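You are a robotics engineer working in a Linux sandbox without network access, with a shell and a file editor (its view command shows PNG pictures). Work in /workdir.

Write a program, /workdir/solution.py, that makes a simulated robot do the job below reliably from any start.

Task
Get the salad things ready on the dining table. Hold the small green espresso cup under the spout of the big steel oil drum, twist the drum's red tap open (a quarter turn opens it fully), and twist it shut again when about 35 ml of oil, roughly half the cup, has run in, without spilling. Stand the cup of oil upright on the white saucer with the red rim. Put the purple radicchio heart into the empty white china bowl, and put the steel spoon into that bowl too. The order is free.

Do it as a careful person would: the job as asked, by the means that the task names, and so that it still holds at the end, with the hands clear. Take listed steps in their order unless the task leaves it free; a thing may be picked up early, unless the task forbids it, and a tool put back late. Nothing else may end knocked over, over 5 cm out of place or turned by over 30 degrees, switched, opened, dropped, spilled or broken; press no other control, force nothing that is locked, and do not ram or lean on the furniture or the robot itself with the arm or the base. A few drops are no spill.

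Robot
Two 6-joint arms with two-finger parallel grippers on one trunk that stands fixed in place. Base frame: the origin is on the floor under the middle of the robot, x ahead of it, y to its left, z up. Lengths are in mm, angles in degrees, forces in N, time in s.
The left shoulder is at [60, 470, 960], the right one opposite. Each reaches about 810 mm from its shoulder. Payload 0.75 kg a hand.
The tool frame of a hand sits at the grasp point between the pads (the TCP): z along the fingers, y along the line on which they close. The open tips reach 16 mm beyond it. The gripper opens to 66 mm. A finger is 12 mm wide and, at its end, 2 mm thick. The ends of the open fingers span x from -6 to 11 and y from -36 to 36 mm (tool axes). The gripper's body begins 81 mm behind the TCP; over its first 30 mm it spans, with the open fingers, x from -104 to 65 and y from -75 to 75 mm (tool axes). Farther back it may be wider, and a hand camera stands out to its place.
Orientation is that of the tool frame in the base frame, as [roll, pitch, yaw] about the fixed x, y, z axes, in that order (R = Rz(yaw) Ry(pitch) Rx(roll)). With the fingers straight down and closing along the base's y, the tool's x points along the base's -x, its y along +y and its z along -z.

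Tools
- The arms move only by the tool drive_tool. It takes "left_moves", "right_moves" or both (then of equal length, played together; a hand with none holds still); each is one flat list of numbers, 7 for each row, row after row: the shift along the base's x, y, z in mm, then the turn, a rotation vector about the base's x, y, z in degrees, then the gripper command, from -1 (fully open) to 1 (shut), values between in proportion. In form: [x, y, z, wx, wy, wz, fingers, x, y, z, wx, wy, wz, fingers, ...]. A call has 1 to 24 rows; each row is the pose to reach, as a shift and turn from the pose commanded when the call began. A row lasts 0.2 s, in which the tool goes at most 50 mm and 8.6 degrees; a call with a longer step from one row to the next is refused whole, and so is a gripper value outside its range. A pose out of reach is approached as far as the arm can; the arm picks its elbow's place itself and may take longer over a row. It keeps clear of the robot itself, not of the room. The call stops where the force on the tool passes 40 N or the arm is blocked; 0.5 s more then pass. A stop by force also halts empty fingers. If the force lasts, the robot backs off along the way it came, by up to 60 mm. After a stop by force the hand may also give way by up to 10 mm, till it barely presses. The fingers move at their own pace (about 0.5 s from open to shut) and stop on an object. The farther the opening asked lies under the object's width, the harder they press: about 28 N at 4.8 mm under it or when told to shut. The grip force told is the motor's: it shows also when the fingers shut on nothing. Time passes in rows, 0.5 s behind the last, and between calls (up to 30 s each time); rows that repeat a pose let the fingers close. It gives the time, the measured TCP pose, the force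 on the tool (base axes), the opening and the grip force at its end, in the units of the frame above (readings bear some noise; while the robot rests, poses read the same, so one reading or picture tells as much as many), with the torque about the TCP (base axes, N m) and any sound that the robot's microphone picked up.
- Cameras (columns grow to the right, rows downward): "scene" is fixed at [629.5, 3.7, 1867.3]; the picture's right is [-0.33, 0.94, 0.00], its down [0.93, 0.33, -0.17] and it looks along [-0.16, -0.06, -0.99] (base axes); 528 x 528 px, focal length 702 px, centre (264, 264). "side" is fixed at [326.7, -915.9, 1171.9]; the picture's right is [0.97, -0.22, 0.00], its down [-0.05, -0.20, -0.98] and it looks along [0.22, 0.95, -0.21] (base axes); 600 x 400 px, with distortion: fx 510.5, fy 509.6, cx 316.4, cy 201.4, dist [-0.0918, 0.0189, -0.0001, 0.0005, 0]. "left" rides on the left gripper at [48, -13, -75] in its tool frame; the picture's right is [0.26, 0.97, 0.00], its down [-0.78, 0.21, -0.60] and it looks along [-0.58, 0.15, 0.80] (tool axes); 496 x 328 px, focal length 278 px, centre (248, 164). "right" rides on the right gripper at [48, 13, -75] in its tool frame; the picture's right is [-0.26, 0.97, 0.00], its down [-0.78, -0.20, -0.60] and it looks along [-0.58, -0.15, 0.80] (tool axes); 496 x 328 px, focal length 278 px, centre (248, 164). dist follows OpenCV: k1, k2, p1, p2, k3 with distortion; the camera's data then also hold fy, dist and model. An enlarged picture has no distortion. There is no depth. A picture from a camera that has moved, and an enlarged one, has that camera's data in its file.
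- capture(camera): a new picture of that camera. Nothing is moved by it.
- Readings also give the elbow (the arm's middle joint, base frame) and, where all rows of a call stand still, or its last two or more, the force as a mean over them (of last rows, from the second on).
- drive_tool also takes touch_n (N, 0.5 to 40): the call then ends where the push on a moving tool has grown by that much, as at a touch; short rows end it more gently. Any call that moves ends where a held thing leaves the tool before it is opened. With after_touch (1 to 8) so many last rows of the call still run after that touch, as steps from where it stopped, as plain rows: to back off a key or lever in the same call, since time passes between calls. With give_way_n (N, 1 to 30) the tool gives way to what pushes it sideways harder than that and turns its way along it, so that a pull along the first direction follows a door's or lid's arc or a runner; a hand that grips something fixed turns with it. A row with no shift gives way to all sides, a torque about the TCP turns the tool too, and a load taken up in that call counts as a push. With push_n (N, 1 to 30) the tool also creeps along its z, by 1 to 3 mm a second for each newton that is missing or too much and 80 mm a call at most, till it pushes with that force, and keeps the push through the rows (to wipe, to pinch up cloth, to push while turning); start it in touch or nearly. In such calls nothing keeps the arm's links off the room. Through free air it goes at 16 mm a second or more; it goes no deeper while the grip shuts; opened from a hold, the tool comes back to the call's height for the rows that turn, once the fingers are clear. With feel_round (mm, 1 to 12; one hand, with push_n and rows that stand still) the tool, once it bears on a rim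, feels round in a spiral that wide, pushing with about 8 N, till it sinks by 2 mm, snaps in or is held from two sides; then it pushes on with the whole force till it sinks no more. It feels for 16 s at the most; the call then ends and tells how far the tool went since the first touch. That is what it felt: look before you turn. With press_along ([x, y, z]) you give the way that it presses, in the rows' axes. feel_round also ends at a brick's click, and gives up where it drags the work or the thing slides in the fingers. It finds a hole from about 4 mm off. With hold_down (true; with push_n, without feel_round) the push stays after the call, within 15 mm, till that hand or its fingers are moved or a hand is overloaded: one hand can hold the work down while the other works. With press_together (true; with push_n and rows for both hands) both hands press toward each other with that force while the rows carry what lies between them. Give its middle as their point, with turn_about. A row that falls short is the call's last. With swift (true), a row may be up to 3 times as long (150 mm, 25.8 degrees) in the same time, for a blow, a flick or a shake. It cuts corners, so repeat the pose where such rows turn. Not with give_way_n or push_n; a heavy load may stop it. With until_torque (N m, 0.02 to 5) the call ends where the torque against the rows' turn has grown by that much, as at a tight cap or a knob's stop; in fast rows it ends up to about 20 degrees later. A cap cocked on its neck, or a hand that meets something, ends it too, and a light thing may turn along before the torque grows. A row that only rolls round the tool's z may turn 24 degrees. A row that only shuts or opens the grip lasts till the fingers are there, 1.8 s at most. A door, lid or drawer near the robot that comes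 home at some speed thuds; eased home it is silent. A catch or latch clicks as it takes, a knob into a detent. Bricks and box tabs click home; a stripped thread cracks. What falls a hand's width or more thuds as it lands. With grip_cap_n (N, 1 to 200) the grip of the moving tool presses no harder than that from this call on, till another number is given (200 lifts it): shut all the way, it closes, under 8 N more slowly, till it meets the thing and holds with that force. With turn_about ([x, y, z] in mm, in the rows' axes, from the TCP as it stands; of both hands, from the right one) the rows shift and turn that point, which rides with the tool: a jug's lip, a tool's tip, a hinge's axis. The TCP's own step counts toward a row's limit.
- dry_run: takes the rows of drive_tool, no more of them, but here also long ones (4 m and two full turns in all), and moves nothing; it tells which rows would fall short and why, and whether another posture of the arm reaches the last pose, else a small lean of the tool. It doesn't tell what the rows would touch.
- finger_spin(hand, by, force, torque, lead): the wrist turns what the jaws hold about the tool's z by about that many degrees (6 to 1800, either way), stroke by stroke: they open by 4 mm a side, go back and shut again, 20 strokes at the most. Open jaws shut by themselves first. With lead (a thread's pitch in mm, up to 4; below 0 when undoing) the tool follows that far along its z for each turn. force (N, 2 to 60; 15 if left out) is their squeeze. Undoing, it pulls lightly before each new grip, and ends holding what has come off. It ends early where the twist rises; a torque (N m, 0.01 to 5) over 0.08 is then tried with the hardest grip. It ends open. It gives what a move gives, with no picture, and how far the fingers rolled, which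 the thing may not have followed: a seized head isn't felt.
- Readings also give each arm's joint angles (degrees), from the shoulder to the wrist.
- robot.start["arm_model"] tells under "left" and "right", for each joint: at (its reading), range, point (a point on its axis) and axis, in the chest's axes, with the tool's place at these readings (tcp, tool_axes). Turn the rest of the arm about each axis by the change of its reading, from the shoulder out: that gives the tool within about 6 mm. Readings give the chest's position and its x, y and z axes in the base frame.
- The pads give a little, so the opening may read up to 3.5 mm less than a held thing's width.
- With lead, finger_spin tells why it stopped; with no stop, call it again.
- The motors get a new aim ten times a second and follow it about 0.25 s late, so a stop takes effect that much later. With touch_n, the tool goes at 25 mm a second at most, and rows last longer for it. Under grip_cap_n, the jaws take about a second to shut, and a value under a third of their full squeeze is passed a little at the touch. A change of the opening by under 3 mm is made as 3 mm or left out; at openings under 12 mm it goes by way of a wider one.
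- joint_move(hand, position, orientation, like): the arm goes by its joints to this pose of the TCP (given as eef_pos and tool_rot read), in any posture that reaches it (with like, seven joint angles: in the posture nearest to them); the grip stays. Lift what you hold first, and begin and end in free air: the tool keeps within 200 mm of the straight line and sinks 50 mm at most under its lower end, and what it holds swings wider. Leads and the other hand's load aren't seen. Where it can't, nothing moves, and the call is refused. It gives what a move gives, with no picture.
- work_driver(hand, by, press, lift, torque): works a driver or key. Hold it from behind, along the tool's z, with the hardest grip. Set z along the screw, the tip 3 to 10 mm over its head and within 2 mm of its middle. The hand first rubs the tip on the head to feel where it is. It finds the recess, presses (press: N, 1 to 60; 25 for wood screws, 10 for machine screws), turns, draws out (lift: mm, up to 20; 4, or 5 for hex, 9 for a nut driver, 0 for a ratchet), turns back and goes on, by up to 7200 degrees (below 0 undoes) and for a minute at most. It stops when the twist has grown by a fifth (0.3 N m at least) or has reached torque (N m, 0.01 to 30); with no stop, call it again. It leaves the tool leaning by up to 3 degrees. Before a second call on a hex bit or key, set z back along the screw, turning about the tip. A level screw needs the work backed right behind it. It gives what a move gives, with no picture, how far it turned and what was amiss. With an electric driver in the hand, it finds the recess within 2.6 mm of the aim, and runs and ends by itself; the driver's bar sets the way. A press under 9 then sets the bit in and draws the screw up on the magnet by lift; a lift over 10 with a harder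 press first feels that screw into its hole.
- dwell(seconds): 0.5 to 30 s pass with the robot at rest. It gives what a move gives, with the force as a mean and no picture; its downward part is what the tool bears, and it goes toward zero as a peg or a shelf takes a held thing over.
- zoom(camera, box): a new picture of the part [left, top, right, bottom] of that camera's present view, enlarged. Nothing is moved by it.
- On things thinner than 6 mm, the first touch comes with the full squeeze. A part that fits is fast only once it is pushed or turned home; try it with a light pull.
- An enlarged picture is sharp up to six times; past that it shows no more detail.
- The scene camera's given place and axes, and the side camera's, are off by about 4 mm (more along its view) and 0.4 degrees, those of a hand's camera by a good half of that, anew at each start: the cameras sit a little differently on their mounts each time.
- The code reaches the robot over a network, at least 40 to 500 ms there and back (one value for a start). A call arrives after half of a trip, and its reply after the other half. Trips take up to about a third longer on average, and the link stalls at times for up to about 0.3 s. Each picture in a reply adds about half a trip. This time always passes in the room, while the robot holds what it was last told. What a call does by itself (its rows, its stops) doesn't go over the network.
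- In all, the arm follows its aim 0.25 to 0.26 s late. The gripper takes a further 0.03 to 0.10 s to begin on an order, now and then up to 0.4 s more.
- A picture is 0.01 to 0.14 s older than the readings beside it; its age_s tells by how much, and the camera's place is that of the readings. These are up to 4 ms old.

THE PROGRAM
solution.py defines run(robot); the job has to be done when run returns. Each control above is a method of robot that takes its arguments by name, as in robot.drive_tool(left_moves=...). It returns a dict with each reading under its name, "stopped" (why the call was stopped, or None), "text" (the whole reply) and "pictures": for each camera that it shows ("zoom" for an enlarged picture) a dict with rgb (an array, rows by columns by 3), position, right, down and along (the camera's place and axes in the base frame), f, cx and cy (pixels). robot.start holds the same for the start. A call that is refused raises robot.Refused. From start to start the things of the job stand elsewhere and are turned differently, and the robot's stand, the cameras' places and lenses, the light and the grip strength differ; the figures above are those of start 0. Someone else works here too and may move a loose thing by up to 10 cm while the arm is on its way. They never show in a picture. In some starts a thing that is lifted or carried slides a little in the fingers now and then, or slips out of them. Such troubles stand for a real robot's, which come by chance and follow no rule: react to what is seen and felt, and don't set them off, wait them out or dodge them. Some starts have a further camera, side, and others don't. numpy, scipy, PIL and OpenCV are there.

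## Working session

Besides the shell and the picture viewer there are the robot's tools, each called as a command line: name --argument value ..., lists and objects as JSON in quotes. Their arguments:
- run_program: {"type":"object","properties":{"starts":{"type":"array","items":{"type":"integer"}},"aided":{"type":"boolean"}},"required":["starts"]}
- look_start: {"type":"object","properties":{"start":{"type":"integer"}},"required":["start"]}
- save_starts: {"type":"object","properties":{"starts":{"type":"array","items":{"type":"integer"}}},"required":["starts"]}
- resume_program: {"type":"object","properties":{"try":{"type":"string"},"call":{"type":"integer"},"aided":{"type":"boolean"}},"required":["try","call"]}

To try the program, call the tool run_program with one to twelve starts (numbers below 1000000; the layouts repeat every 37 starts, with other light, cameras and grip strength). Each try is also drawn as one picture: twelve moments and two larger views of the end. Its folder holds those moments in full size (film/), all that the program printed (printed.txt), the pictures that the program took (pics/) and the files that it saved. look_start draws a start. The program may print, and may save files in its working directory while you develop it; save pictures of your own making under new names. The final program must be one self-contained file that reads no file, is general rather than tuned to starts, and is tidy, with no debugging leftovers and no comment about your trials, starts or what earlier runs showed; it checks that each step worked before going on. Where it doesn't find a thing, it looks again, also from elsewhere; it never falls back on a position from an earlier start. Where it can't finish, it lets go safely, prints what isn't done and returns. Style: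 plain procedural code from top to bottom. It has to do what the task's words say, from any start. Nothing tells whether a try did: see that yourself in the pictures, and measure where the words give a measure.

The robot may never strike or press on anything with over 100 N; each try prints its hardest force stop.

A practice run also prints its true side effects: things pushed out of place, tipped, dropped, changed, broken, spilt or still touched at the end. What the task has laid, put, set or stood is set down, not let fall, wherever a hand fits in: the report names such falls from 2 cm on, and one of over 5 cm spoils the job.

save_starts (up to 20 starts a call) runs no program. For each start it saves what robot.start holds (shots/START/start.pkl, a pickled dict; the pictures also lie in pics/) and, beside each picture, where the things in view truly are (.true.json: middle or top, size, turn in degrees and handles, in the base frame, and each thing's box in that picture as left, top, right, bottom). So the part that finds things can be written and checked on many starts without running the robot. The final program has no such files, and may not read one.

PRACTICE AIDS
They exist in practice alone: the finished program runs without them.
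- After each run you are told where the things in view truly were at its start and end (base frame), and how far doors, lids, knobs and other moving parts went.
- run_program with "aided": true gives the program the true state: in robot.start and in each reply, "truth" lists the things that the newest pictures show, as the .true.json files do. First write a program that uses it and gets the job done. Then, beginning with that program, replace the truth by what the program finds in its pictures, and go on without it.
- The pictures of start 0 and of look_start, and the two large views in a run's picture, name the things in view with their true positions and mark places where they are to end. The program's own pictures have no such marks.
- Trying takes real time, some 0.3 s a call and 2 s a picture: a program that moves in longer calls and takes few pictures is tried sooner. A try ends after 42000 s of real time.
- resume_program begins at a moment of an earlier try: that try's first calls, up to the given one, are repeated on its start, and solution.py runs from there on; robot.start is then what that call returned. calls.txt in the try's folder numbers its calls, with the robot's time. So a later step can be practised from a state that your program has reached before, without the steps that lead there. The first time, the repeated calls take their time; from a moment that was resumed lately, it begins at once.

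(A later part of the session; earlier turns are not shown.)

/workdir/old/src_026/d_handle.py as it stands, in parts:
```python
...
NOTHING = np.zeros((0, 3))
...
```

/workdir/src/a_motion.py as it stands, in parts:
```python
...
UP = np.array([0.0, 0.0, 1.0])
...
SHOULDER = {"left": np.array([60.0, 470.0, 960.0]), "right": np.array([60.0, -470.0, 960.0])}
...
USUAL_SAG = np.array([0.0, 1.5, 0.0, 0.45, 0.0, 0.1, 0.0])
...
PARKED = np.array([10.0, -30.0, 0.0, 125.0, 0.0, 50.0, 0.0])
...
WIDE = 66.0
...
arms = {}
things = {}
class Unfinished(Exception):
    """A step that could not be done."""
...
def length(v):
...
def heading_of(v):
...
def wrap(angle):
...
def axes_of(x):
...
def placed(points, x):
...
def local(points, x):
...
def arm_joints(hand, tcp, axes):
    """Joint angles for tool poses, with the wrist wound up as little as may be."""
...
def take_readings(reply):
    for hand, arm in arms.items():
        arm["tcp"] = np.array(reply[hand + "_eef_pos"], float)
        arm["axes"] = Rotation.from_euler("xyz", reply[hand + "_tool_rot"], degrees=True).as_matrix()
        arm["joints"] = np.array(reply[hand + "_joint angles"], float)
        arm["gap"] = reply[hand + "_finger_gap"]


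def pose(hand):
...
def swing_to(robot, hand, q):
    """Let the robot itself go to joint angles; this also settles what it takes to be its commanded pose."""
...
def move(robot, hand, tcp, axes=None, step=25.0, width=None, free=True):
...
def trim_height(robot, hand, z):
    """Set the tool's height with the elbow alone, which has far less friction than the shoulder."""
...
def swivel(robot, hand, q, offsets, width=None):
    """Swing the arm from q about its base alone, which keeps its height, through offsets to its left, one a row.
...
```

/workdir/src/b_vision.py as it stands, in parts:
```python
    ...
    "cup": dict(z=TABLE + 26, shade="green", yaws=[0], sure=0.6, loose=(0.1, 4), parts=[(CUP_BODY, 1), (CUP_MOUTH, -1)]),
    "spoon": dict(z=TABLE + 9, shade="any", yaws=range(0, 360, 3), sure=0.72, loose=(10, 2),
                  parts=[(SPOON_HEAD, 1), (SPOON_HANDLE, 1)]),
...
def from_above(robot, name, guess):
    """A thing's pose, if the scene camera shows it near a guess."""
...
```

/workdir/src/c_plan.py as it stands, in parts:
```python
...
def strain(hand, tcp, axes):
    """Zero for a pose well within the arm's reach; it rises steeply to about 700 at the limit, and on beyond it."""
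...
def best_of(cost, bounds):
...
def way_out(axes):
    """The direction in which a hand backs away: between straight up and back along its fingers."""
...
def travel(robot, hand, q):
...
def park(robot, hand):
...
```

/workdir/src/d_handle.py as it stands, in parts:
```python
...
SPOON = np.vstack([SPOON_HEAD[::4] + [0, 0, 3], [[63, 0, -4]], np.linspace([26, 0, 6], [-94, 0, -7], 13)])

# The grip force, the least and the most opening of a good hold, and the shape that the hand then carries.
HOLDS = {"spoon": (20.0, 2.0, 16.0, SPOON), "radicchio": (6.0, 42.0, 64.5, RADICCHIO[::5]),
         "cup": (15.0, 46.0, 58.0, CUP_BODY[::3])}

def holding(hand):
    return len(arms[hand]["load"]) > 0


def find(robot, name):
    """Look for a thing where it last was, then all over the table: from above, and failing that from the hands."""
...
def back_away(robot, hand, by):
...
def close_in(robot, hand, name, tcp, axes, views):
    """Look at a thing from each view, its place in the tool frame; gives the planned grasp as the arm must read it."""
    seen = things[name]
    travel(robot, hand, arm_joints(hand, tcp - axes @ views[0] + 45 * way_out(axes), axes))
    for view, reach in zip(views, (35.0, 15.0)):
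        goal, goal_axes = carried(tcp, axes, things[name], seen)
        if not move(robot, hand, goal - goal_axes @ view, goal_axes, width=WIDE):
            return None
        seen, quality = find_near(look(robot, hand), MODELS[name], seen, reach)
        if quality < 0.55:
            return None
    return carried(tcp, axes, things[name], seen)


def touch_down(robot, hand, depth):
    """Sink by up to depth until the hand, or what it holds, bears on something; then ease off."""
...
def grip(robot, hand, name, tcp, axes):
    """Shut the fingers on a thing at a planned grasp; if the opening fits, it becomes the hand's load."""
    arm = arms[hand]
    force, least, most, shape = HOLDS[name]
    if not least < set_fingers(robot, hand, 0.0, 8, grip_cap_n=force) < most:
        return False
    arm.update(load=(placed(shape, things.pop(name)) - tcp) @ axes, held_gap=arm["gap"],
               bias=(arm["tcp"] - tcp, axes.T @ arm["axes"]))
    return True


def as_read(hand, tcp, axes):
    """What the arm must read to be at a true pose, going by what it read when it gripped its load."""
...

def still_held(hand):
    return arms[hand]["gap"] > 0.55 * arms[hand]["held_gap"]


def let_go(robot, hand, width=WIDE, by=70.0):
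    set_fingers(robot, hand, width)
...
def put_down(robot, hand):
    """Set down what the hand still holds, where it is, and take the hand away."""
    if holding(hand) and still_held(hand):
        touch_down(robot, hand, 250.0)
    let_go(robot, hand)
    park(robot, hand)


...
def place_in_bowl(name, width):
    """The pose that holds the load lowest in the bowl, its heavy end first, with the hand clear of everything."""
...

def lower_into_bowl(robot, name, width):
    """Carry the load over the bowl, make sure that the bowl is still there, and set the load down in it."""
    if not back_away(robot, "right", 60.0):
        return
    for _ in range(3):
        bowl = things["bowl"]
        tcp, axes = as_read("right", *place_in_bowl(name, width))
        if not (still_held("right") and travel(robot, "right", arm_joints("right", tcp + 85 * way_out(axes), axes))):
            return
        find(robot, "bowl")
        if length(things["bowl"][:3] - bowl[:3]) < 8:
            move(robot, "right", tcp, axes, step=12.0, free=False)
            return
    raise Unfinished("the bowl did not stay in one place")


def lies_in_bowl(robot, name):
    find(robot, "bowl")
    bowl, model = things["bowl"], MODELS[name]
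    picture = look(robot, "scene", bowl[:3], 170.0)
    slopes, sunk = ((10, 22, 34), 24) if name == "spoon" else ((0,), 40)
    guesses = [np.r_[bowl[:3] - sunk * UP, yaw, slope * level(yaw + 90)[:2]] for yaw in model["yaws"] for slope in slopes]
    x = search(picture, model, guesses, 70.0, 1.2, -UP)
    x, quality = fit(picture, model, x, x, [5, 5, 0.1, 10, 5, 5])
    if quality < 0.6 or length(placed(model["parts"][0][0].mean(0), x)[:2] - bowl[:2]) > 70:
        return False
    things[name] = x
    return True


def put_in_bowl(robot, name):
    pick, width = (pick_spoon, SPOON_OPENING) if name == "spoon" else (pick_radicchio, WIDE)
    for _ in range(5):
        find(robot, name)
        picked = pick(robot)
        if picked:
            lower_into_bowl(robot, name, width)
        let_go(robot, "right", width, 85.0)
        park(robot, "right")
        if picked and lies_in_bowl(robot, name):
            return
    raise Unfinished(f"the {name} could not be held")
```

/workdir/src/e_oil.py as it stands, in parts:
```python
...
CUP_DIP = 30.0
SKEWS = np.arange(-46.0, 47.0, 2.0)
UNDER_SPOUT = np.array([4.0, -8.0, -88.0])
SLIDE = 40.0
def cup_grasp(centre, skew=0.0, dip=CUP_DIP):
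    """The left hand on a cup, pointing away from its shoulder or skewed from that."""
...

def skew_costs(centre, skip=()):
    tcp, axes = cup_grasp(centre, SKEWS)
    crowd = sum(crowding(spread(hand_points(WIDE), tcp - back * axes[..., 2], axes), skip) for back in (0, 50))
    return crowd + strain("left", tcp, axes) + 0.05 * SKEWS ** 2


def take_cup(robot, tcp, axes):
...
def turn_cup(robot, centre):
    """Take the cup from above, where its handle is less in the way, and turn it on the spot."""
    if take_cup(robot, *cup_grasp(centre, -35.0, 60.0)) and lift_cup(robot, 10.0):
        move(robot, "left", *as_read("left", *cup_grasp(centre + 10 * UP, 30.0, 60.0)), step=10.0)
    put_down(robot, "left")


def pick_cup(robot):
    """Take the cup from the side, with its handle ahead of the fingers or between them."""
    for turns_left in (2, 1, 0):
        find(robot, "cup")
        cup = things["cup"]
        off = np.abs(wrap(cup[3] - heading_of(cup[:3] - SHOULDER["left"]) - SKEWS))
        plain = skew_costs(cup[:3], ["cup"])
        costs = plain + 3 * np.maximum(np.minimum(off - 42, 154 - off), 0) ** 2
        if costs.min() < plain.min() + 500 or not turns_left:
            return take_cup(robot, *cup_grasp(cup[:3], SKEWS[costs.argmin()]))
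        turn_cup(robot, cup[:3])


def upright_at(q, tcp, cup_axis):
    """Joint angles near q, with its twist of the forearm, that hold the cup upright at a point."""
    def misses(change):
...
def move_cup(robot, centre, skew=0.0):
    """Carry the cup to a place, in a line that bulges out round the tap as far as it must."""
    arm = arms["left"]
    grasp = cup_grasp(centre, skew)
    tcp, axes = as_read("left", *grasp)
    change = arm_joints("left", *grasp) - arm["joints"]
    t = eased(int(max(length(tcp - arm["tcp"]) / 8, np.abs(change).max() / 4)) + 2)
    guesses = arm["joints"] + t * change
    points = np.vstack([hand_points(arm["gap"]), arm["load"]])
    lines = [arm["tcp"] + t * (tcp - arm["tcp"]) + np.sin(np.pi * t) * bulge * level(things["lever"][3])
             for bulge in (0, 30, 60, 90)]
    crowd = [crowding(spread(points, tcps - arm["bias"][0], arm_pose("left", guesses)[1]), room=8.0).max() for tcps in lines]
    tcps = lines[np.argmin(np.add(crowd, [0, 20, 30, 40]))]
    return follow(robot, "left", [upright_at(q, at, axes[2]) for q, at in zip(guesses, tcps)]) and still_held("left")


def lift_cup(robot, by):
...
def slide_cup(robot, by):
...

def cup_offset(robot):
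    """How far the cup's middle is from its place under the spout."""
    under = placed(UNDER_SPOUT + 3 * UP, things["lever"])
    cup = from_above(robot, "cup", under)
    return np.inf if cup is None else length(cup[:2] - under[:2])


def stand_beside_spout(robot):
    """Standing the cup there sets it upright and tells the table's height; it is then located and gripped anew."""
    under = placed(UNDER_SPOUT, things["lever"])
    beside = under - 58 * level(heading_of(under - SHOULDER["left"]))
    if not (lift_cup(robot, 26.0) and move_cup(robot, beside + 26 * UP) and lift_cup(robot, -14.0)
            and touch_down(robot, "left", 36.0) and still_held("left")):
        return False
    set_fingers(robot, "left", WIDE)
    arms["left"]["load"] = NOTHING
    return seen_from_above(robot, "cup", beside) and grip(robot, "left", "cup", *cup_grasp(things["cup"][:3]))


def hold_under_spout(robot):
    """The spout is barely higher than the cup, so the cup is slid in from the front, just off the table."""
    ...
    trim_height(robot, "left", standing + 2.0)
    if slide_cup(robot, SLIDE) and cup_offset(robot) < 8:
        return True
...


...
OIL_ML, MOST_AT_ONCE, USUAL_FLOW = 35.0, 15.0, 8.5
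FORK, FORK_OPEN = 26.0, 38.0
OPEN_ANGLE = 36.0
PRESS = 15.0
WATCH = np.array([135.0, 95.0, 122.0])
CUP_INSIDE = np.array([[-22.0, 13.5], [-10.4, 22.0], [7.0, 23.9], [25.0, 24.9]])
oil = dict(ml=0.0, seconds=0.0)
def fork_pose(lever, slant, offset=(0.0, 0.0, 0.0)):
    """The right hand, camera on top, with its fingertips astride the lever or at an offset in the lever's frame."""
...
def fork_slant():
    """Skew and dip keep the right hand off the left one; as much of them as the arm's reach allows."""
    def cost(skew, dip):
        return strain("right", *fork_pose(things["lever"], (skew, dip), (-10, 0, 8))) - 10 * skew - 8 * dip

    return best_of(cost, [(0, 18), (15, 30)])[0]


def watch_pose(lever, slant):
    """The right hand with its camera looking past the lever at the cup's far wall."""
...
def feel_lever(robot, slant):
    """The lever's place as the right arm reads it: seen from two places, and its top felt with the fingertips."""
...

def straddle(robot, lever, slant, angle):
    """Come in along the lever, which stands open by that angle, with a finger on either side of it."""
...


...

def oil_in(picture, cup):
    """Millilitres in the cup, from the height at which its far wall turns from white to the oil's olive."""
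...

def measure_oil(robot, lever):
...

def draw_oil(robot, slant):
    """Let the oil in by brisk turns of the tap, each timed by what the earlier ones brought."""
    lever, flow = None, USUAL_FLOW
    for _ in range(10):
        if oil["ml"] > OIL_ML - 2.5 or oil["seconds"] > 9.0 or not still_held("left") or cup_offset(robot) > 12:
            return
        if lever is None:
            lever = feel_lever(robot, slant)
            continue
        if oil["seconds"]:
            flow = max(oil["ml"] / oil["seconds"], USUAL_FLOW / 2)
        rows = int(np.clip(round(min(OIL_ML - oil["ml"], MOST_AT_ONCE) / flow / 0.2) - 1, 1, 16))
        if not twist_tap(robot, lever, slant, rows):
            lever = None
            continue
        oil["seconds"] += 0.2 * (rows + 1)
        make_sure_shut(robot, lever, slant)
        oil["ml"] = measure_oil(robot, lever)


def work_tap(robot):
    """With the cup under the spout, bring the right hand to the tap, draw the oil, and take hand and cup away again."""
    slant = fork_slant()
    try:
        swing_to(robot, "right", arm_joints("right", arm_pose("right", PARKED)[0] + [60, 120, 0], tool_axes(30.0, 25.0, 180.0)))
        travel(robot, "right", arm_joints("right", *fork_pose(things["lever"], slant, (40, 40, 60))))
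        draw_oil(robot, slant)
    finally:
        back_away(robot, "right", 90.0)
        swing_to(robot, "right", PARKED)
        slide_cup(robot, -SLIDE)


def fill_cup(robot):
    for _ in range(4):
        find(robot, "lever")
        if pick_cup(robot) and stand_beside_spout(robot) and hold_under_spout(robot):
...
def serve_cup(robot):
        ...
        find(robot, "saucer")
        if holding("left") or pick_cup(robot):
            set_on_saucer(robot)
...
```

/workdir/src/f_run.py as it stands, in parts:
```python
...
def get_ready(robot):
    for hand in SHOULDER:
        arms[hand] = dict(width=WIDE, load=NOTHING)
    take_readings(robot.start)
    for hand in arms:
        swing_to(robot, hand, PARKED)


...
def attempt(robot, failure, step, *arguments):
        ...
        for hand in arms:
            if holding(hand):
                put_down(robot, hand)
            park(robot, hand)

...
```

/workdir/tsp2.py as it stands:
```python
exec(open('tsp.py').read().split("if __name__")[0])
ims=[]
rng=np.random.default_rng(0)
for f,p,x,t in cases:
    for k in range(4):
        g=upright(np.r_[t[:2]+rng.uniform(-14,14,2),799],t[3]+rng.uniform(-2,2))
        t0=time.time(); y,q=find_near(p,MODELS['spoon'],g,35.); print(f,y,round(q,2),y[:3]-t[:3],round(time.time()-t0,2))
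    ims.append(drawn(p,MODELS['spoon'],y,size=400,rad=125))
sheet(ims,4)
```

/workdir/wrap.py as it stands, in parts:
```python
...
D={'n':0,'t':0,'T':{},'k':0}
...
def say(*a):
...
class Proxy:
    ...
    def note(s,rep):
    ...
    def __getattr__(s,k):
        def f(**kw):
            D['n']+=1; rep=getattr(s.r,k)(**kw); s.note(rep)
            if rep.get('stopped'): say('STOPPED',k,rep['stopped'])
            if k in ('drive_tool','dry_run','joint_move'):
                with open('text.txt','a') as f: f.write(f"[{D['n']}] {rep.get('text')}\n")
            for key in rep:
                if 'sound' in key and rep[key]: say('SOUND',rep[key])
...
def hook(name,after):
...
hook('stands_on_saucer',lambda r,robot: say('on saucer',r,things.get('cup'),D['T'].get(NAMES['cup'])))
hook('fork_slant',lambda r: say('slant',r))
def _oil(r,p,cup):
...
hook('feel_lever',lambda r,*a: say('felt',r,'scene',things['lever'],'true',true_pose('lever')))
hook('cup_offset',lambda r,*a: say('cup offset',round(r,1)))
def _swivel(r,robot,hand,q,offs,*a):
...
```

View /workdir/runs/029_start3/views.png

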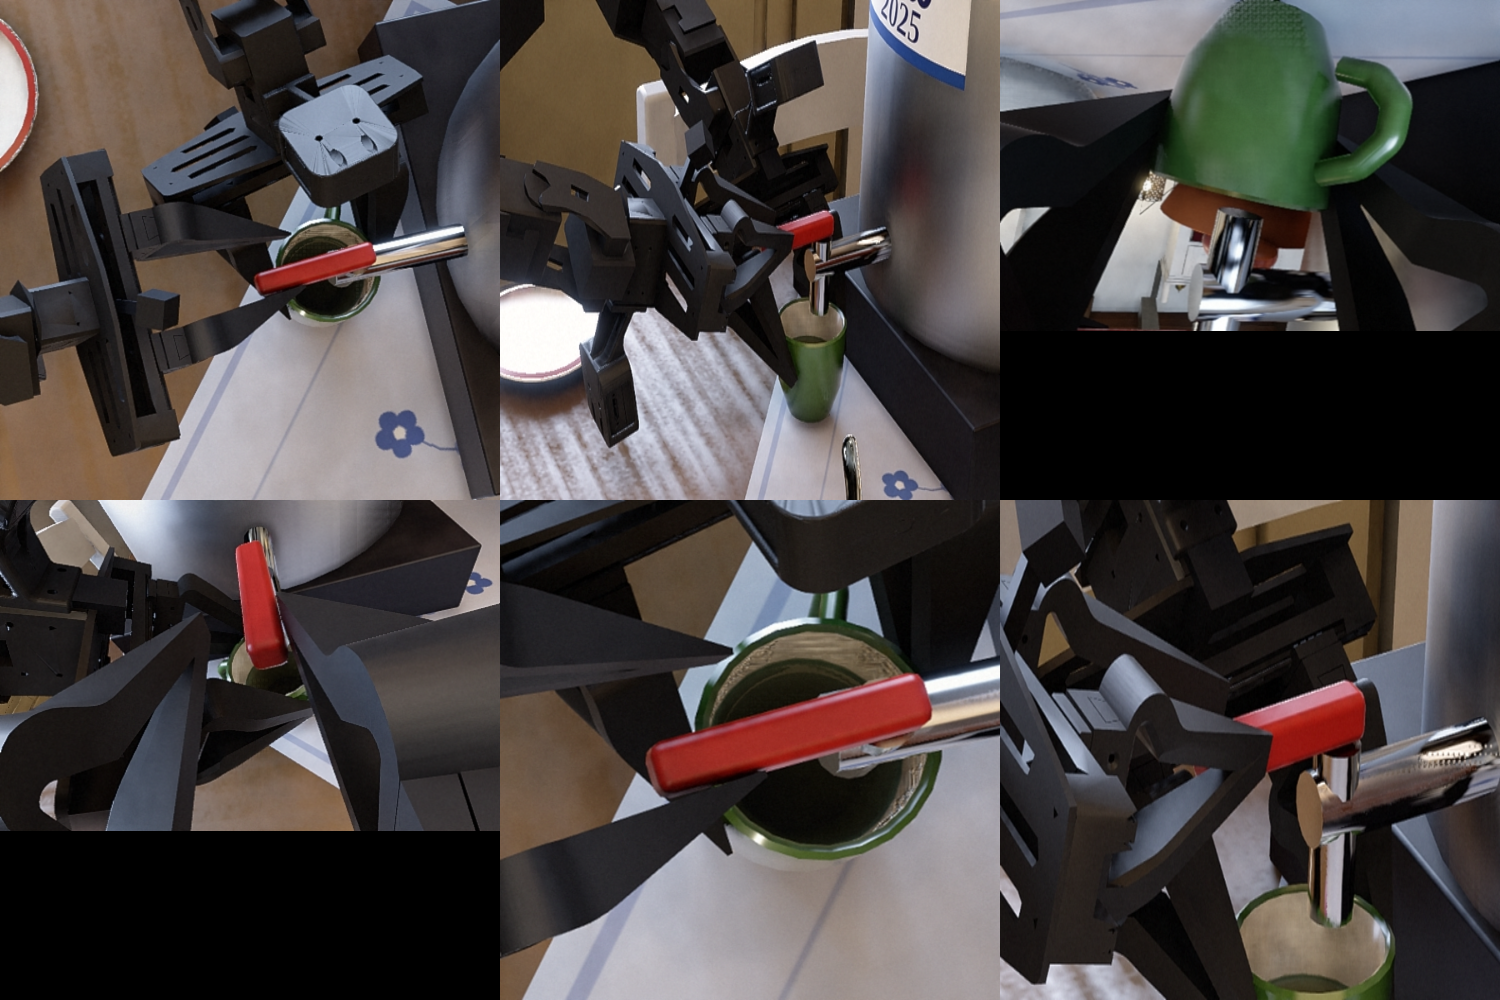

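```bash
cd /workdir
python - <<'EOF'
s=open('src/d_handle.py').read()
s=s.replace('''HOLDS = {"spoon": (20.0, 2.0, 16.0, SPOON),''','''HOLDS = {"spoon": (20.0, -5.0, 12.0, SPOON),''')
s=s.replace('''# The grip force, the least and the most opening of a good hold, and the shape that the hand then carries.
''','''# The grip force, the least and the most opening of a good hold, and the shape that the hand then carries.
# A spoon that rolls onto its edge is held well, though the fingers then read as shut.
''')
s=s.replace('''    return len(arms[hand]["load"]) > 0
''','''    arm = arms[hand]
    return len(arm["load"]) > 0 and arm["gap"] > arm["held_gap"] - 18
''')
s=s.replace('''def still_held(hand):
    return arms[hand]["gap"] > 0.55 * arms[hand]["held_gap"]


''','')
s=s.replace('''    if holding(hand) and still_held(hand):''','''    if holding(hand):''')
s=s.replace('''zip(views, (35.0, 15.0))''','''zip(views, (45.0, 15.0))''')
a=s.index("def lower_into_bowl("); b=s.index("def lies_in_bowl(")
s=s[:a]+'''def lower_into_bowl(robot, name, width):
    """Carry the load over the bowl, make sure that the bowl is still there, and lower the load into it."""
    for _ in range(3):
        if not (back_away(robot, "right", 60.0) and holding("right")):
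            return False
        bowl = things["bowl"]
        tcp, axes = as_read("right", *place_in_bowl(name, width))
        if not (travel(robot, "right", arm_joints("right", tcp + 85 * way_out(axes), axes)) and holding("right")):
            return False
        find(robot, "bowl")
        if length(things["bowl"][:3] - bowl[:3]) < 8:
            return move(robot, "right", tcp, axes, step=12.0, free=False)
    return False


'''+s[b:]
s=s.replace('''        if picked:
            lower_into_bowl(robot, name, width)
''','''        if picked and not lower_into_bowl(robot, name, width) and holding("right"):
            touch_down(robot, "right", 250.0)
''')
open('src/d_handle.py','w').write(s)

s=open('src/b_vision.py').read()
s=s.replace('''sure=0.72, loose=(10, 2),''','''sure=0.72, loose=(10, 0.1),''')
open('src/b_vision.py','w').write(s)

s=open('src/e_oil.py').read()
s=s.replace('still_held("left")','holding("left")')
s=s.replace('''def skew_costs(centre, skip=()):
    tcp, axes = cup_grasp(centre, SKEWS)
''','''def skew_costs(centre, skip=(), dip=CUP_DIP):
    tcp, axes = cup_grasp(centre, SKEWS, dip)
''')
s=s.replace('''    if take_cup(robot, *cup_grasp(centre, -35.0, 60.0)) and lift_cup(robot, 10.0):
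        move(robot, "left", *as_read("left", *cup_grasp(centre + 10 * UP, 30.0, 60.0)), step=10.0)
''','''    costs = skew_costs(centre, ["cup"], 60.0)
    first, *_, last = np.tile(SKEWS[costs <= costs.min() + 70], 2)
    if take_cup(robot, *cup_grasp(centre, first, 60.0)) and lift_cup(robot, 10.0):
        move(robot, "left", *as_read("left", *cup_grasp(centre + 10 * UP, last, 60.0)), step=10.0)
''')
s=s.replace('''            return take_cup(robot, *cup_grasp(cup[:3], SKEWS[costs.argmin()]))
        turn_cup(robot, cup[:3])
''','''            break
        turn_cup(robot, cup[:3])
    clear_of_spout = length(cup[:2] - things["lever"][:2]) > 36
    return take_cup(robot, *cup_grasp(cup[:3], SKEWS[costs.argmin()])) and (clear_of_spout or slide_cup(robot, -SLIDE))
''')
a=s.index("def cup_offset("); b=s.index("def stand_beside_spout(")
s=s[:a]+'''def cup_offset(robot):
    """Where the cup's middle is, seen from the spout in the lever's frame."""
    cup = from_above(robot, "cup", placed(UNDER_SPOUT + 3 * UP, things["lever"]))
    return np.full(2, np.inf) if cup is None else local(cup[:3], things["lever"])[:2]


'''+s[b:]
s=s.replace("cup_offset(robot) < 8:","length(cup_offset(robot) - UNDER_SPOUT[:2]) < 8:")
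s=s.replace("PRESS = 15.0\n","FEEL, PRESS = 15.0, 19.0\n")
s=s.replace('''    """Skew and dip keep the right hand off the left one; as much of them as the arm's reach allows."""
    def cost(skew, dip):
        return strain("right", *fork_pose(things["lever"], (skew, dip), (-10, 0, 8))) - 10 * skew - 8 * dip

    return best_of(cost, [(0, 18), (15, 30)])[0]
''','''    """Skew and dip keep the right hand off the left one and its wrist bent; as much of them as the reach allows."""
    lever = things["lever"]
    least = np.clip(wrap(heading_of(lever[:3] - SHOULDER["right"]) - lever[3] + 180) + 7, 0, 17)

    def cost(skew, dip):
        return strain("right", *fork_pose(lever, (skew, dip), (-10, 0, 8))) - 10 * skew - 8 * dip

    return best_of(cost, [(least, 18), (15, 30)])[0]
''')
a=s.index("def straddle("); b=s.index("def oil_in(")
s=s[:a]+'''def straddle(robot, lever, slant, out=0.0, aside=0.0):
    """Come in along the lever, a finger on either side of it, to an offset in its frame; false if the hand is off."""
    for offset in ((36, aside + 6, 0), (out, aside, 0)):
        tcp, axes = fork_pose(lever, slant, offset)
        move(robot, "right", tcp, axes, step=10.0, width=FORK_OPEN)
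        trim_height(robot, "right", tcp[2])
        if np.any(np.abs((pose("right")[0] - tcp) @ axes_of(lever)) > [7.0, 7.0, 4.5]):
            return False
    return True


def press_shut(robot, q, stop, extra):
    """Push the lever against its stop, which is expected at a sideways offset from q; gives the offset reached."""
    return swivel(robot, "right", q, [stop - 3, stop + extra / 2] + [stop + extra] * 2, FORK)


def withdraw(robot, lever, slant):
    swivel(robot, "right", arms["right"]["joints"], [-4.0] * 3, FORK_OPEN)
    move(robot, "right", *fork_pose(lever, slant, (36, 6, 0)), step=10.0)
    move(robot, "right", *watch_pose(lever, slant), step=15.0, width=WIDE)


def twist_tap(robot, lever, slant, rows):
    """Feel the stop, then swing the lever open, hold it for so many rows and swing it shut, all in one call."""
    if not straddle(robot, lever, slant):
        return False
    q = arms["right"]["joints"]
    stop = press_shut(robot, q, 4.0, FEEL)
    if not -8.0 < stop < FEEL - 2:
        return False
    tcp, axes = pose("right")
    arm = local(tcp + 16 * axes[:, 2], lever)[0] + 0.22 * slant[0]
    stroke = arm * np.tan(np.radians(OPEN_ANGLE)) + FORK - 8
    if swivel(robot, "right", q, stop + np.r_[-4, -0.6 * stroke, [-stroke] * (rows + 1), -0.5 * stroke, 2, PRESS, PRESS]) < stop:
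        press_shut(robot, q, stop, PRESS + 6)
    return True


def make_sure_shut(robot, lever, slant):
    """Check the lever from above, noting any creep of the drum, and push harder at its end while it stands open."""
    for extra in PRESS + np.arange(4.0, 30.0, 6.0):
        withdraw(robot, lever, slant)
        seen = from_above(robot, "lever", things["lever"])
        angle = 0.0
        if seen is not None:
            angle = wrap(seen[3] - things["lever"][3])
            lever[:2] += seen[:2] - things["lever"][:2]
            things["lever"][:2] = seen[:2]
            if angle < 2.0:
                return
        aside = 44 * np.sin(np.radians(angle))
        straddle(robot, lever, slant, 8 - angle / 3, aside)
        press_shut(robot, arms["right"]["joints"], aside + 4, extra)
    raise Unfinished("the tap could not be shut")


'''+s[b:]
a=s.index("def draw_oil("); b=s.index("def fill_cup(")
s=s[:a]+'''def draw_oil(robot, slant):
    """Let the oil in by brisk turns of the tap, each timed by what the earlier ones brought."""
    lever, flow = None, USUAL_FLOW
    for _ in range(10):
        if oil["ml"] > OIL_ML - 2.5 or oil["seconds"] > 9.0 or not holding("left") or length(cup_offset(robot)) > 18:
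            return
        if lever is None:
            lever = feel_lever(robot, slant)
            continue
        if oil["seconds"]:
            flow = max(oil["ml"] / oil["seconds"], USUAL_FLOW / 2)
        rows = int(np.clip(round(min(OIL_ML - oil["ml"], MOST_AT_ONCE) / flow / 0.2) - 1, 1, 16))
        twisted = twist_tap(robot, lever, slant, rows)
        make_sure_shut(robot, lever, slant)
        if twisted:
            oil["seconds"] += 0.2 * (rows + 1)
            oil["ml"] = measure_oil(robot, lever)
        else:
            lever = None


def work_tap(robot):
    """With the cup under the spout, bring the right hand to the tap, draw the oil, and take hand and cup away again."""
    slant = fork_slant()
    ready = arm_joints("right", *fork_pose(things["lever"], slant, (40, 40, 60)))
    try:
        if travel(robot, "right", np.r_[PARKED[:4], ready[4:]]) and travel(robot, "right", ready):
            draw_oil(robot, slant)
    finally:
        back_away(robot, "right", 90.0)
        park(robot, "right")
        if holding("left"):
            slide_cup(robot, -SLIDE)


'''+s[b:]
open('src/e_oil.py','w').write(s)

s=open('src/f_run.py').read()
s=s.replace("dict(width=WIDE, load=NOTHING)","dict(width=WIDE, load=NOTHING, sag=USUAL_SAG)")
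s=s.replace('''    for hand in arms:
        swing_to(robot, hand, PARKED)
''','''    for hand, arm in arms.items():
        arm["aim"] = arm["joints"] - arm["sag"]
        swing_to(robot, hand, PARKED)
        park(robot, hand)
''')
s=s.replace('''            if holding(hand):
                put_down(robot, hand)
''','''            if len(arms[hand]["load"]):
                put_down(robot, hand)
''')
open('src/f_run.py','w').write(s)

s=open('wrap.py').read()
s=s.replace("""say('cup offset',round(r,1)))""","""say('cup offset',r))""")
s=s.replace("""            if rep.get('stopped'): say('STOPPED',k,rep['stopped'])
""","""            if rep.get('stopped'): say('STOPPED',k,rep['stopped'])
            if 'out of reach' in rep.get('text',''): say('SHORT',[l for l in rep['text'].split('\\n') if 'out of reach' in l])
""")
s=s.replace("""            D['n']+=1; rep=getattr(s.r,k)(**kw); s.note(rep)
""","""            D['n']+=1
            try: rep=getattr(s.r,k)(**kw)
            except s.Refused as e: say('REFUSED',k,str(e)[:300]); raise
            s.note(rep)
""")
s=s.replace("""hook('fork_slant'""","""hook('straddle',lambda r,*a: say('straddle',r))
hook('one_by_one',lambda r,*a: say('ONE BY ONE'))
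hook('turn_cup',lambda r,*a: say('TURNED CUP'))
hook('fit',lambda r,p,m,x,g,doubt,*a: say('bowlfit',r[0],f'q{r[1]:.2f}') if list(doubt)==[5,5,0.1,10,5,5] else None)
hook('fork_slant'""")
open('wrap.py','w').write(s)
EOF
./mk.sh; python tsp2.py | cut -c1-150 | awk 'NR%4==1'; cat tc3.py | head -30
```

```text
019_start1 [510.9 -91.  799.  -69.2  -0.   -0. ] 0.88 [ -4.1 -10.    0. ] 0.15
019_start7 [500.7 -83.6 799.   19.9  -0.    0. ] 0.9 [ 1.7 -2.6 -0. ] 0.12
024_start0 [ 540.5 -150.7  798.9 -148.     0.    -0. ] 0.87 [-5.5 -4.7 -0.1] 0.12
024_start10 [490.9  -2.4 799.   53.1   0.1  -0.1] 0.88 [ 3.9 -4.4  0. ] 0.12
024_start14 [526.2 -66.7 799.  -22.7   0.    0. ] 0.91 [ 0.2 -0.7 -0. ] 0.11
024_start14 [527.5 -18.8 799.  -10.5  -0.   -0.1] 0.76 [0.5 1.2 0. ] 0.11
024_start3 [568.2 -35.1 799.   50.5   0.1  -0. ] 0.93 [11.2 11.9 -0. ] 0.12
import warnings; warnings.simplefilter('ignore')
exec(open('tv.py').read().split("def "+"one")[0])
def pl(cup):
    off = np.abs(wrap(cup[3] - heading_of(cup[:3] - SHOULDER["left"]) - SKEWS)); plain=skew_costs(cup[:3],['cup']); costs = plain + 3 * np.maximum(np.minimum(off - 42, 154 - off), 0) ** 2
    k=costs.argmin(); return f'skew {SKEWS[k]:.0f} off {off[k]:.0f} extra {costs.min()-plain.min():.0f} plain {plain[k]:.0f}'
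for s in range(27):
    layout(s); things.pop('spoon'); things.pop('radicchio'); cup=things['cup']
    c=[clearances(spread(hand_points(WIDE),*cup_grasp(cup[:3],k,60.)),['cup'])[1:].min() for k in (-35.,0.,30.)]
    print(s,pl(cup),'| turned',pl(cup+[0,0,0,65,0,0]),np.round(c),arm_joints('left',*cup_grasp(cup[:3],-35.,60.)).round())
```

```bash
cd /workdir && ls && wc -l src/*.py wrap.py && cat src/a_motion.py
```

```text
core.py
dev.py
e8.py
g1.py
geo.py
kk.py
lay.py
m1.py
mk.sh
mont.py
o2.py
old
pics
runs
shots
solution.py
src
start0
summ.py
t3.py
t5.py
t6.py
t7.py
tc.py
tc2.py
tc3.py
tj.py
tk.py
tl.py
tl2.py
tl3.py
tn.py
to.py
tp.py
tp2.py
tp3.py
tp4.py
tq.py
tr1.py
tr2.py
tr3.py
tr4.py
tr5.py
tr6.py
ts.py
tsp.py
tsp2.py
tv.py
vis.py
wrap.py
  318 src/a_motion.py
  251 src/b_vision.py
  113 src/c_plan.py
  228 src/d_handle.py
  343 src/e_oil.py
   43 src/f_run.py
  100 wrap.py
 1396 total
"""Put the radicchio and the spoon into the bowl, fill the cup at the oil tap and stand it on the saucer.

Lengths are in mm and angles in degrees. A thing's pose is [x, y, z, yaw, tilt about x, tilt about y].
"""
import cv2
import numpy as np
from scipy.optimize import differential_evolution, least_squares
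from scipy.signal import fftconvolve
from scipy.spatial.transform import Rotation

UP = np.array([0.0, 0.0, 1.0])
TABLE = 790.0
SHOULDER = {"left": np.array([60.0, 470.0, 960.0]), "right": np.array([60.0, -470.0, 960.0])}
MIRROR = {"left": -1.0, "right": 1.0}
UPPER_ARM, FOREARM, WRIST, ELBOW_KINK = 305.85, 300.0, 199.7, 11.23
DEAD_BAND = np.array([0.11, 1.15, 0.0, 0.3, 0.2, 0.14, 0.2])
USUAL_SAG = np.array([0.0, 1.5, 0.0, 0.45, 0.0, 0.1, 0.0])
SAG_SPREAD = np.array([0.1, 0.6, 0.0, 0.3, 0.0, 0.2, 0.0])
PARKED = np.array([10.0, -30.0, 0.0, 125.0, 0.0, 50.0, 0.0])
JOINT_LIMITS = np.array([174.0, 69.8, 0.0, 177.0, 174.0, 104.0, 174.0])
WIDE = 66.0
NOTHING = np.zeros((0, 3))

arms = {}
things = {}


class Unfinished(Exception):
    """A step that could not be done."""


# Geometry

def unit(v):
    v = np.asarray(v, float)
    return v / np.maximum(np.linalg.norm(v, axis=-1, keepdims=True), 1e-9)


def length(v):
    return np.linalg.norm(v, axis=-1)


def dot(a, b):
    return np.sum(a * b, axis=-1)


def turn(rotation_vector):
    return Rotation.from_rotvec(rotation_vector, degrees=True).as_matrix()


def turn_of(matrix):
    return Rotation.from_matrix(matrix).as_rotvec(degrees=True)


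def euler(order, *angles):
    angles = np.stack(np.broadcast_arrays(*angles), -1).astype(float)
    matrices = Rotation.from_euler(order, angles.reshape(-1, len(order)), degrees=True).as_matrix()
    return matrices.reshape(angles.shape[:-1] + (3, 3))


def level(heading):
    h = np.radians(heading)
    return np.stack([np.cos(h), np.sin(h), np.zeros_like(h)], -1)


def heading_of(v):
    return np.degrees(np.arctan2(v[..., 1], v[..., 0]))


def wrap(angle):
    return (angle + 180.0) % 360.0 - 180.0


def grid(*values):
    return np.stack(np.meshgrid(*values, indexing="ij"), -1).reshape(-1, len(values)).astype(float)


def ring(radius, z, count=36):
    return radius * level(np.arange(count) * 360.0 / count) + z * UP


def axes_of(x):
    return turn([x[4], x[5], 0]) @ turn([0, 0, x[3]])


def placed(points, x):
    return np.asarray(points, float) @ axes_of(x).T + x[:3]


def local(points, x):
    return (points - x[:3]) @ axes_of(x)


def upright(point, yaw=0.0):
    return np.r_[point, yaw, 0.0, 0.0]


def spread(points, origin, axes):
    return origin[..., None, :] + points @ np.swapaxes(axes, -1, -2)


def tool_axes(heading, dip, roll=0.0):
    """Tool frames whose fingers point along a heading and dip below level; at roll 0 the camera is underneath."""
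    return euler("ZYZ", heading, 90.0 + np.asarray(dip), roll)


# Arms

def arm_pose(hand, q):
    q = np.moveaxis(q, -1, 0)
    side = MIRROR[hand]
    upper, fore = (euler("ZY", side * q[0], q[1] + bend) for bend in (ELBOW_KINK, q[3]))
    axes = fore @ euler("ZYZ", side * q[4], q[5], side * q[6])
    return SHOULDER[hand] + UPPER_ARM * upper[..., 2] + FOREARM * fore[..., 2] + WRIST * axes[..., 2], axes


def reach_with(hand, point, wrist, hand_length=WRIST):
    """Joint angles that put the tool on a point with the given wrist angles; too far away leaves the elbow straight."""
    side, to = MIRROR[hand], point - SHOULDER[hand]
    x, y, z = np.moveaxis(FOREARM * UP + hand_length * euler("ZY", side * wrist[..., 0], wrist[..., 1])[..., 2], -1, 0)
    out, link = np.sqrt(np.maximum(length(to[..., :2]) ** 2 - y ** 2, 1.0)), np.hypot(x, z)
    bend = np.arccos(np.clip((out ** 2 + to[..., 2] ** 2 - UPPER_ARM ** 2 - link ** 2) / (2 * UPPER_ARM * link), -1, 1))
    lean = np.arctan2(out, to[..., 2]) - np.arctan2(link * np.sin(bend), UPPER_ARM + link * np.cos(bend))
    upper = np.stack([side * (heading_of(to) - np.degrees(np.arctan2(y, out))), np.degrees(lean) - ELBOW_KINK, 0 * lean,
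                      np.degrees(bend - np.arctan2(x, z)) + ELBOW_KINK], -1)
    return np.concatenate([upper, np.broadcast_to(wrist, upper.shape[:-1] + (3,))], -1)


def wrist_angles(hand, inner, twist):
    """With a twist of the forearm: the wrist angles nearest to a tool frame in the forearm's, and how far they miss."""
    inner = euler("Z", -MIRROR[hand] * twist) @ inner
    pitch, roll = np.arctan2(inner[..., 0, 2], inner[..., 2, 2]), np.arctan2(inner[..., 1, 0], inner[..., 1, 1])
    return np.stack([twist, np.degrees(pitch), MIRROR[hand] * np.degrees(roll)], -1), np.degrees(np.abs(inner[..., 1, 2]))


def arm_joints(hand, tcp, axes):
    """Joint angles for tool poses, with the wrist wound up as little as may be."""
    q = reach_with(hand, tcp - WRIST * axes[..., 2], np.zeros(3), 0.0)
    inner = np.swapaxes(arm_pose(hand, q)[1], -1, -2) @ axes
    twist = MIRROR[hand] * heading_of(inner[..., 2])
    one, other = (wrist_angles(hand, inner, wrap(twist + by))[0] for by in (0.0, 180.0))
    q[..., 4:] = np.where(np.abs(one[..., :1]) + np.abs(one[..., 2:]) > 180, other, one)
    return q


def nearest_joints(hand, tcp, axes, like):
    """Joint angles for a tool pose near like; the orientation gives a little rather than spin a straight wrist."""
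    inner = arm_pose(hand, arm_joints(hand, tcp, axes) * [1, 1, 1, 1, 0, 0, 0])[1].T @ axes
    wrists, miss = wrist_angles(hand, inner, np.arange(-172.0, 172.1, 0.25))
    twist, pitch, roll = wrists.T
    roll = like[4] + like[6] - twist + wrap(twist + roll - like[4] - like[6])
    cost = (miss ** 2 + np.maximum(np.abs(roll) - 172, 0) ** 2 + (0.012 * twist) ** 2 + (0.012 * roll) ** 2
            + ((twist - like[4]) * (0.015 + 0.1 * np.abs(np.sin(np.radians(pitch))))) ** 2)
    return reach_with(hand, tcp, np.c_[twist, pitch, roll.clip(-172, 172)][cost.argmin()])


def joint_room(q):
    """Degrees left before the nearest joint limit; the elbow's is where the arm is nearly straight."""
    q = np.moveaxis(q, -1, 0)
    return np.min([69.5 - q[1], (q[3] - 24) / 2.5, (170 - np.abs(q[4])) / 3, (100 - np.abs(q[5])) / 3,
                   (170 - np.abs(q[6])) / 3], 0)


def take_readings(reply):
    for hand, arm in arms.items():
        arm["tcp"] = np.array(reply[hand + "_eef_pos"], float)
        arm["axes"] = Rotation.from_euler("xyz", reply[hand + "_tool_rot"], degrees=True).as_matrix()
        arm["joints"] = np.array(reply[hand + "_joint angles"], float)
        arm["gap"] = reply[hand + "_finger_gap"]


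def pose(hand):
    return arms[hand]["tcp"], arms[hand]["axes"]


def short_steps(hand, before, aim):
    """Joint angles on the way to an aim, no farther apart than a row can go."""
    (a, from_axes), (b, to_axes) = arm_pose(hand, before), arm_pose(hand, aim)
    if length(b - a) < 46 and length(turn_of(to_axes @ from_axes.T)) < 7.3 and np.abs(aim - before).max() < 14:
        return [aim]
    middle = (before + aim) / 2
    return short_steps(hand, before, middle) + short_steps(hand, middle, aim)


def swing_to(robot, hand, q):
    """Let the robot itself go to joint angles; this also settles what it takes to be its commanded pose."""
    tcp, axes = arm_pose(hand, q)
    orientation = Rotation.from_matrix(axes).as_euler("xyz", degrees=True)
    try:
        reply = robot.joint_move(hand=hand, position=tcp.tolist(), orientation=orientation.tolist(), like=q.tolist())
    except robot.Refused:
        return
    take_readings(reply)
    arms[hand]["aim"] = arms[hand]["joints"] - arms[hand]["sag"] if reply["stopped"] else q


def drive(robot, hand, aims, widths=None, **options):
    """Command joint angles and finger openings, one set a row, in as few calls as may be; false when cut short."""
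    arm = arms[hand]
    aims = np.clip(aims, -JOINT_LIMITS, JOINT_LIMITS)
    widths = np.broadcast_to(arm["width"] if widths is None else widths, len(aims))
    steps = [(q, width) for before, aim, width in zip([arm["aim"], *aims], aims, widths)
             for q in short_steps(hand, before, aim)]
    while steps:
        tcp, axes = arm_pose(hand, arm["aim"])
        rows = []
        while steps and len(rows) < 24 and (not rows or length(rows[-1][3:6]) < 70):
            aim, width = steps.pop(0)
            row_tcp, row_axes = arm_pose(hand, aim)
            rows.append(np.r_[row_tcp - tcp, turn_of(row_axes @ axes.T), np.clip(1 - 2 * width / WIDE, -1, 1)])
        reply = robot.drive_tool(**{hand + "_moves": np.ravel(rows).tolist()}, **options)
        take_readings(reply)
        arm.update(aim=aim, width=width)
        astray = "out of reach" in reply["text"] or np.abs(aim - arm["joints"]).max() > 60
        if reply["stopped"] or astray:
            arm["aim"] = arm["joints"] - arm["sag"]
            if "left the tool" in (reply["stopped"] or ""):
                arm["load"] = NOTHING
            if not reply["stopped"]:
                swing_to(robot, hand, arm["aim"])
            return False
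    return True


def follow(robot, hand, path, widths=None, free=True):
    """Go through joint angles, leading each joint by its friction and its sag; the sag is learnt in free air."""
    arm = arms[hand]
    first = last = arm["joints"]
    lead = np.clip(arm["aim"] + arm["sag"] - first, -DEAD_BAND, DEAD_BAND)
    aims = []
    for q in path:
        lead = np.clip(lead + 25 * (q - last), -DEAD_BAND, DEAD_BAND)
        aims.append(q + lead - arm["sag"])
        last = q
    if not drive(robot, hand, aims, widths):
        return False
    if free:
        behind = arm["aim"] - arm["joints"]
        sliding = (np.abs(lead) == DEAD_BAND) & ((arm["joints"] - first) * np.sign(lead) > 0.1)
        lead = np.where(sliding, lead, np.clip(behind + arm["sag"], -DEAD_BAND, DEAD_BAND))
        arm["sag"] = np.clip(0.4 * arm["sag"] + 0.6 * (lead - behind), USUAL_SAG - SAG_SPREAD, USUAL_SAG + SAG_SPREAD)
    return True


def eased(count):
    t = np.arange(1, count + 2)[:, None].clip(max=count) / count
    return t * t * (3 - 2 * t)


def line(hand, tcp, axes, step):
    """Joint angles along a straight line towards a tool pose, at most step mm apart, as far as the arm reaches."""
    start, start_axes = pose(hand)
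    first = arms[hand]["joints"]
    stops = np.linspace(tcp, start, 60)
    ends = arm_joints(hand, stops, axes)
    tcp = stops[np.argmax((ends[:, 1] < 70.0) & (ends[:, 3] > 22))]
    change = nearest_joints(hand, tcp, axes, first) - first
    swing = max(length(turn_of(axes @ start_axes.T)), abs(change[4]) / 3)
    t = eased(int(1.5 * max(length(tcp - start) / step, swing / min(6.0, step / 2.5))) + 2)
    return reach_with(hand, start + t * (tcp - start), (first + t * change)[:, 4:])


def one_by_one(robot, hand, q):
    """Go some way towards joint angles with shoulder and elbow in turn, the one that lifts the hand first."""
    arm = arms[hand]
    change = (q - arm["joints"]) * min(1.0, 14.0 / max(np.abs(q - arm["joints"])[[1, 3]].max(), 1.0))
    lifting = np.eye(7)[1 if change[1] < change[3] else 3]
    for part in (change * lifting, change * (1 - lifting)):
        drive(robot, hand, [arm["joints"] - arm["sag"]])
        follow(robot, hand, arm["joints"] + eased(14) * part, free=False)


def persist(robot, hand, plan, width=None, free=True):
    """Follow a path that is planned for a pace, the fingers keeping step if a new opening is given.

    Joint friction reads as a force, most of all when shoulder and elbow of a stretched arm move together. So a
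    move that is stopped is tried again more slowly, and then with one of these joints at a time.
    """
    arm = arms[hand]
    for pace in (1.0, 0.4, 0.3, 0.3):
        path = plan(pace)
        widths = None if width is None else arm["width"] + eased(len(path) - 1)[:, 0] * (width - arm["width"])
        if follow(robot, hand, path, widths, free):
            return True
        if pace < 1.0 and min(arm["joints"][3], path[-1][3]) < 45:
            one_by_one(robot, hand, path[-1])
    return False


def move(robot, hand, tcp, axes=None, step=25.0, width=None, free=True):
    axes = arms[hand]["axes"] if axes is None else axes
    return persist(robot, hand, lambda pace: line(hand, tcp, axes, step * pace), width, free)


def trim_height(robot, hand, z):
    """Set the tool's height with the elbow alone, which has far less friction than the shoulder."""
    arm, elbow = arms[hand], np.eye(7)[3]
    for _ in range(4):
        if abs(z - arm["tcp"][2]) < 1.3:
            return
        rise = arm_pose(hand, arm["joints"] + elbow)[0][2] - arm["tcp"][2]
        follow(robot, hand, [arm["joints"] + elbow * (z - arm["tcp"][2]) / rise] * 2)


def swivel(robot, hand, q, offsets, width=None):
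    """Swing the arm from q about its base alone, which keeps its height, through offsets to its left, one a row.

    Gives the offset that the tool has reached.
    """
    out = arm_pose(hand, q)[0] - SHOULDER[hand]
    per_degree = np.radians(length(out[:2]))
    drive(robot, hand, q - arms[hand]["sag"] + np.outer(offsets, np.eye(7)[0]) * MIRROR[hand] / per_degree, width)
    return (heading_of(arms[hand]["tcp"] - SHOULDER[hand]) - heading_of(out)) * per_degree


def set_fingers(robot, hand, width, rows=4, **options):
    drive(robot, hand, [arms[hand]["aim"]] * rows, width, **options)
    return arms[hand]["gap"]
```

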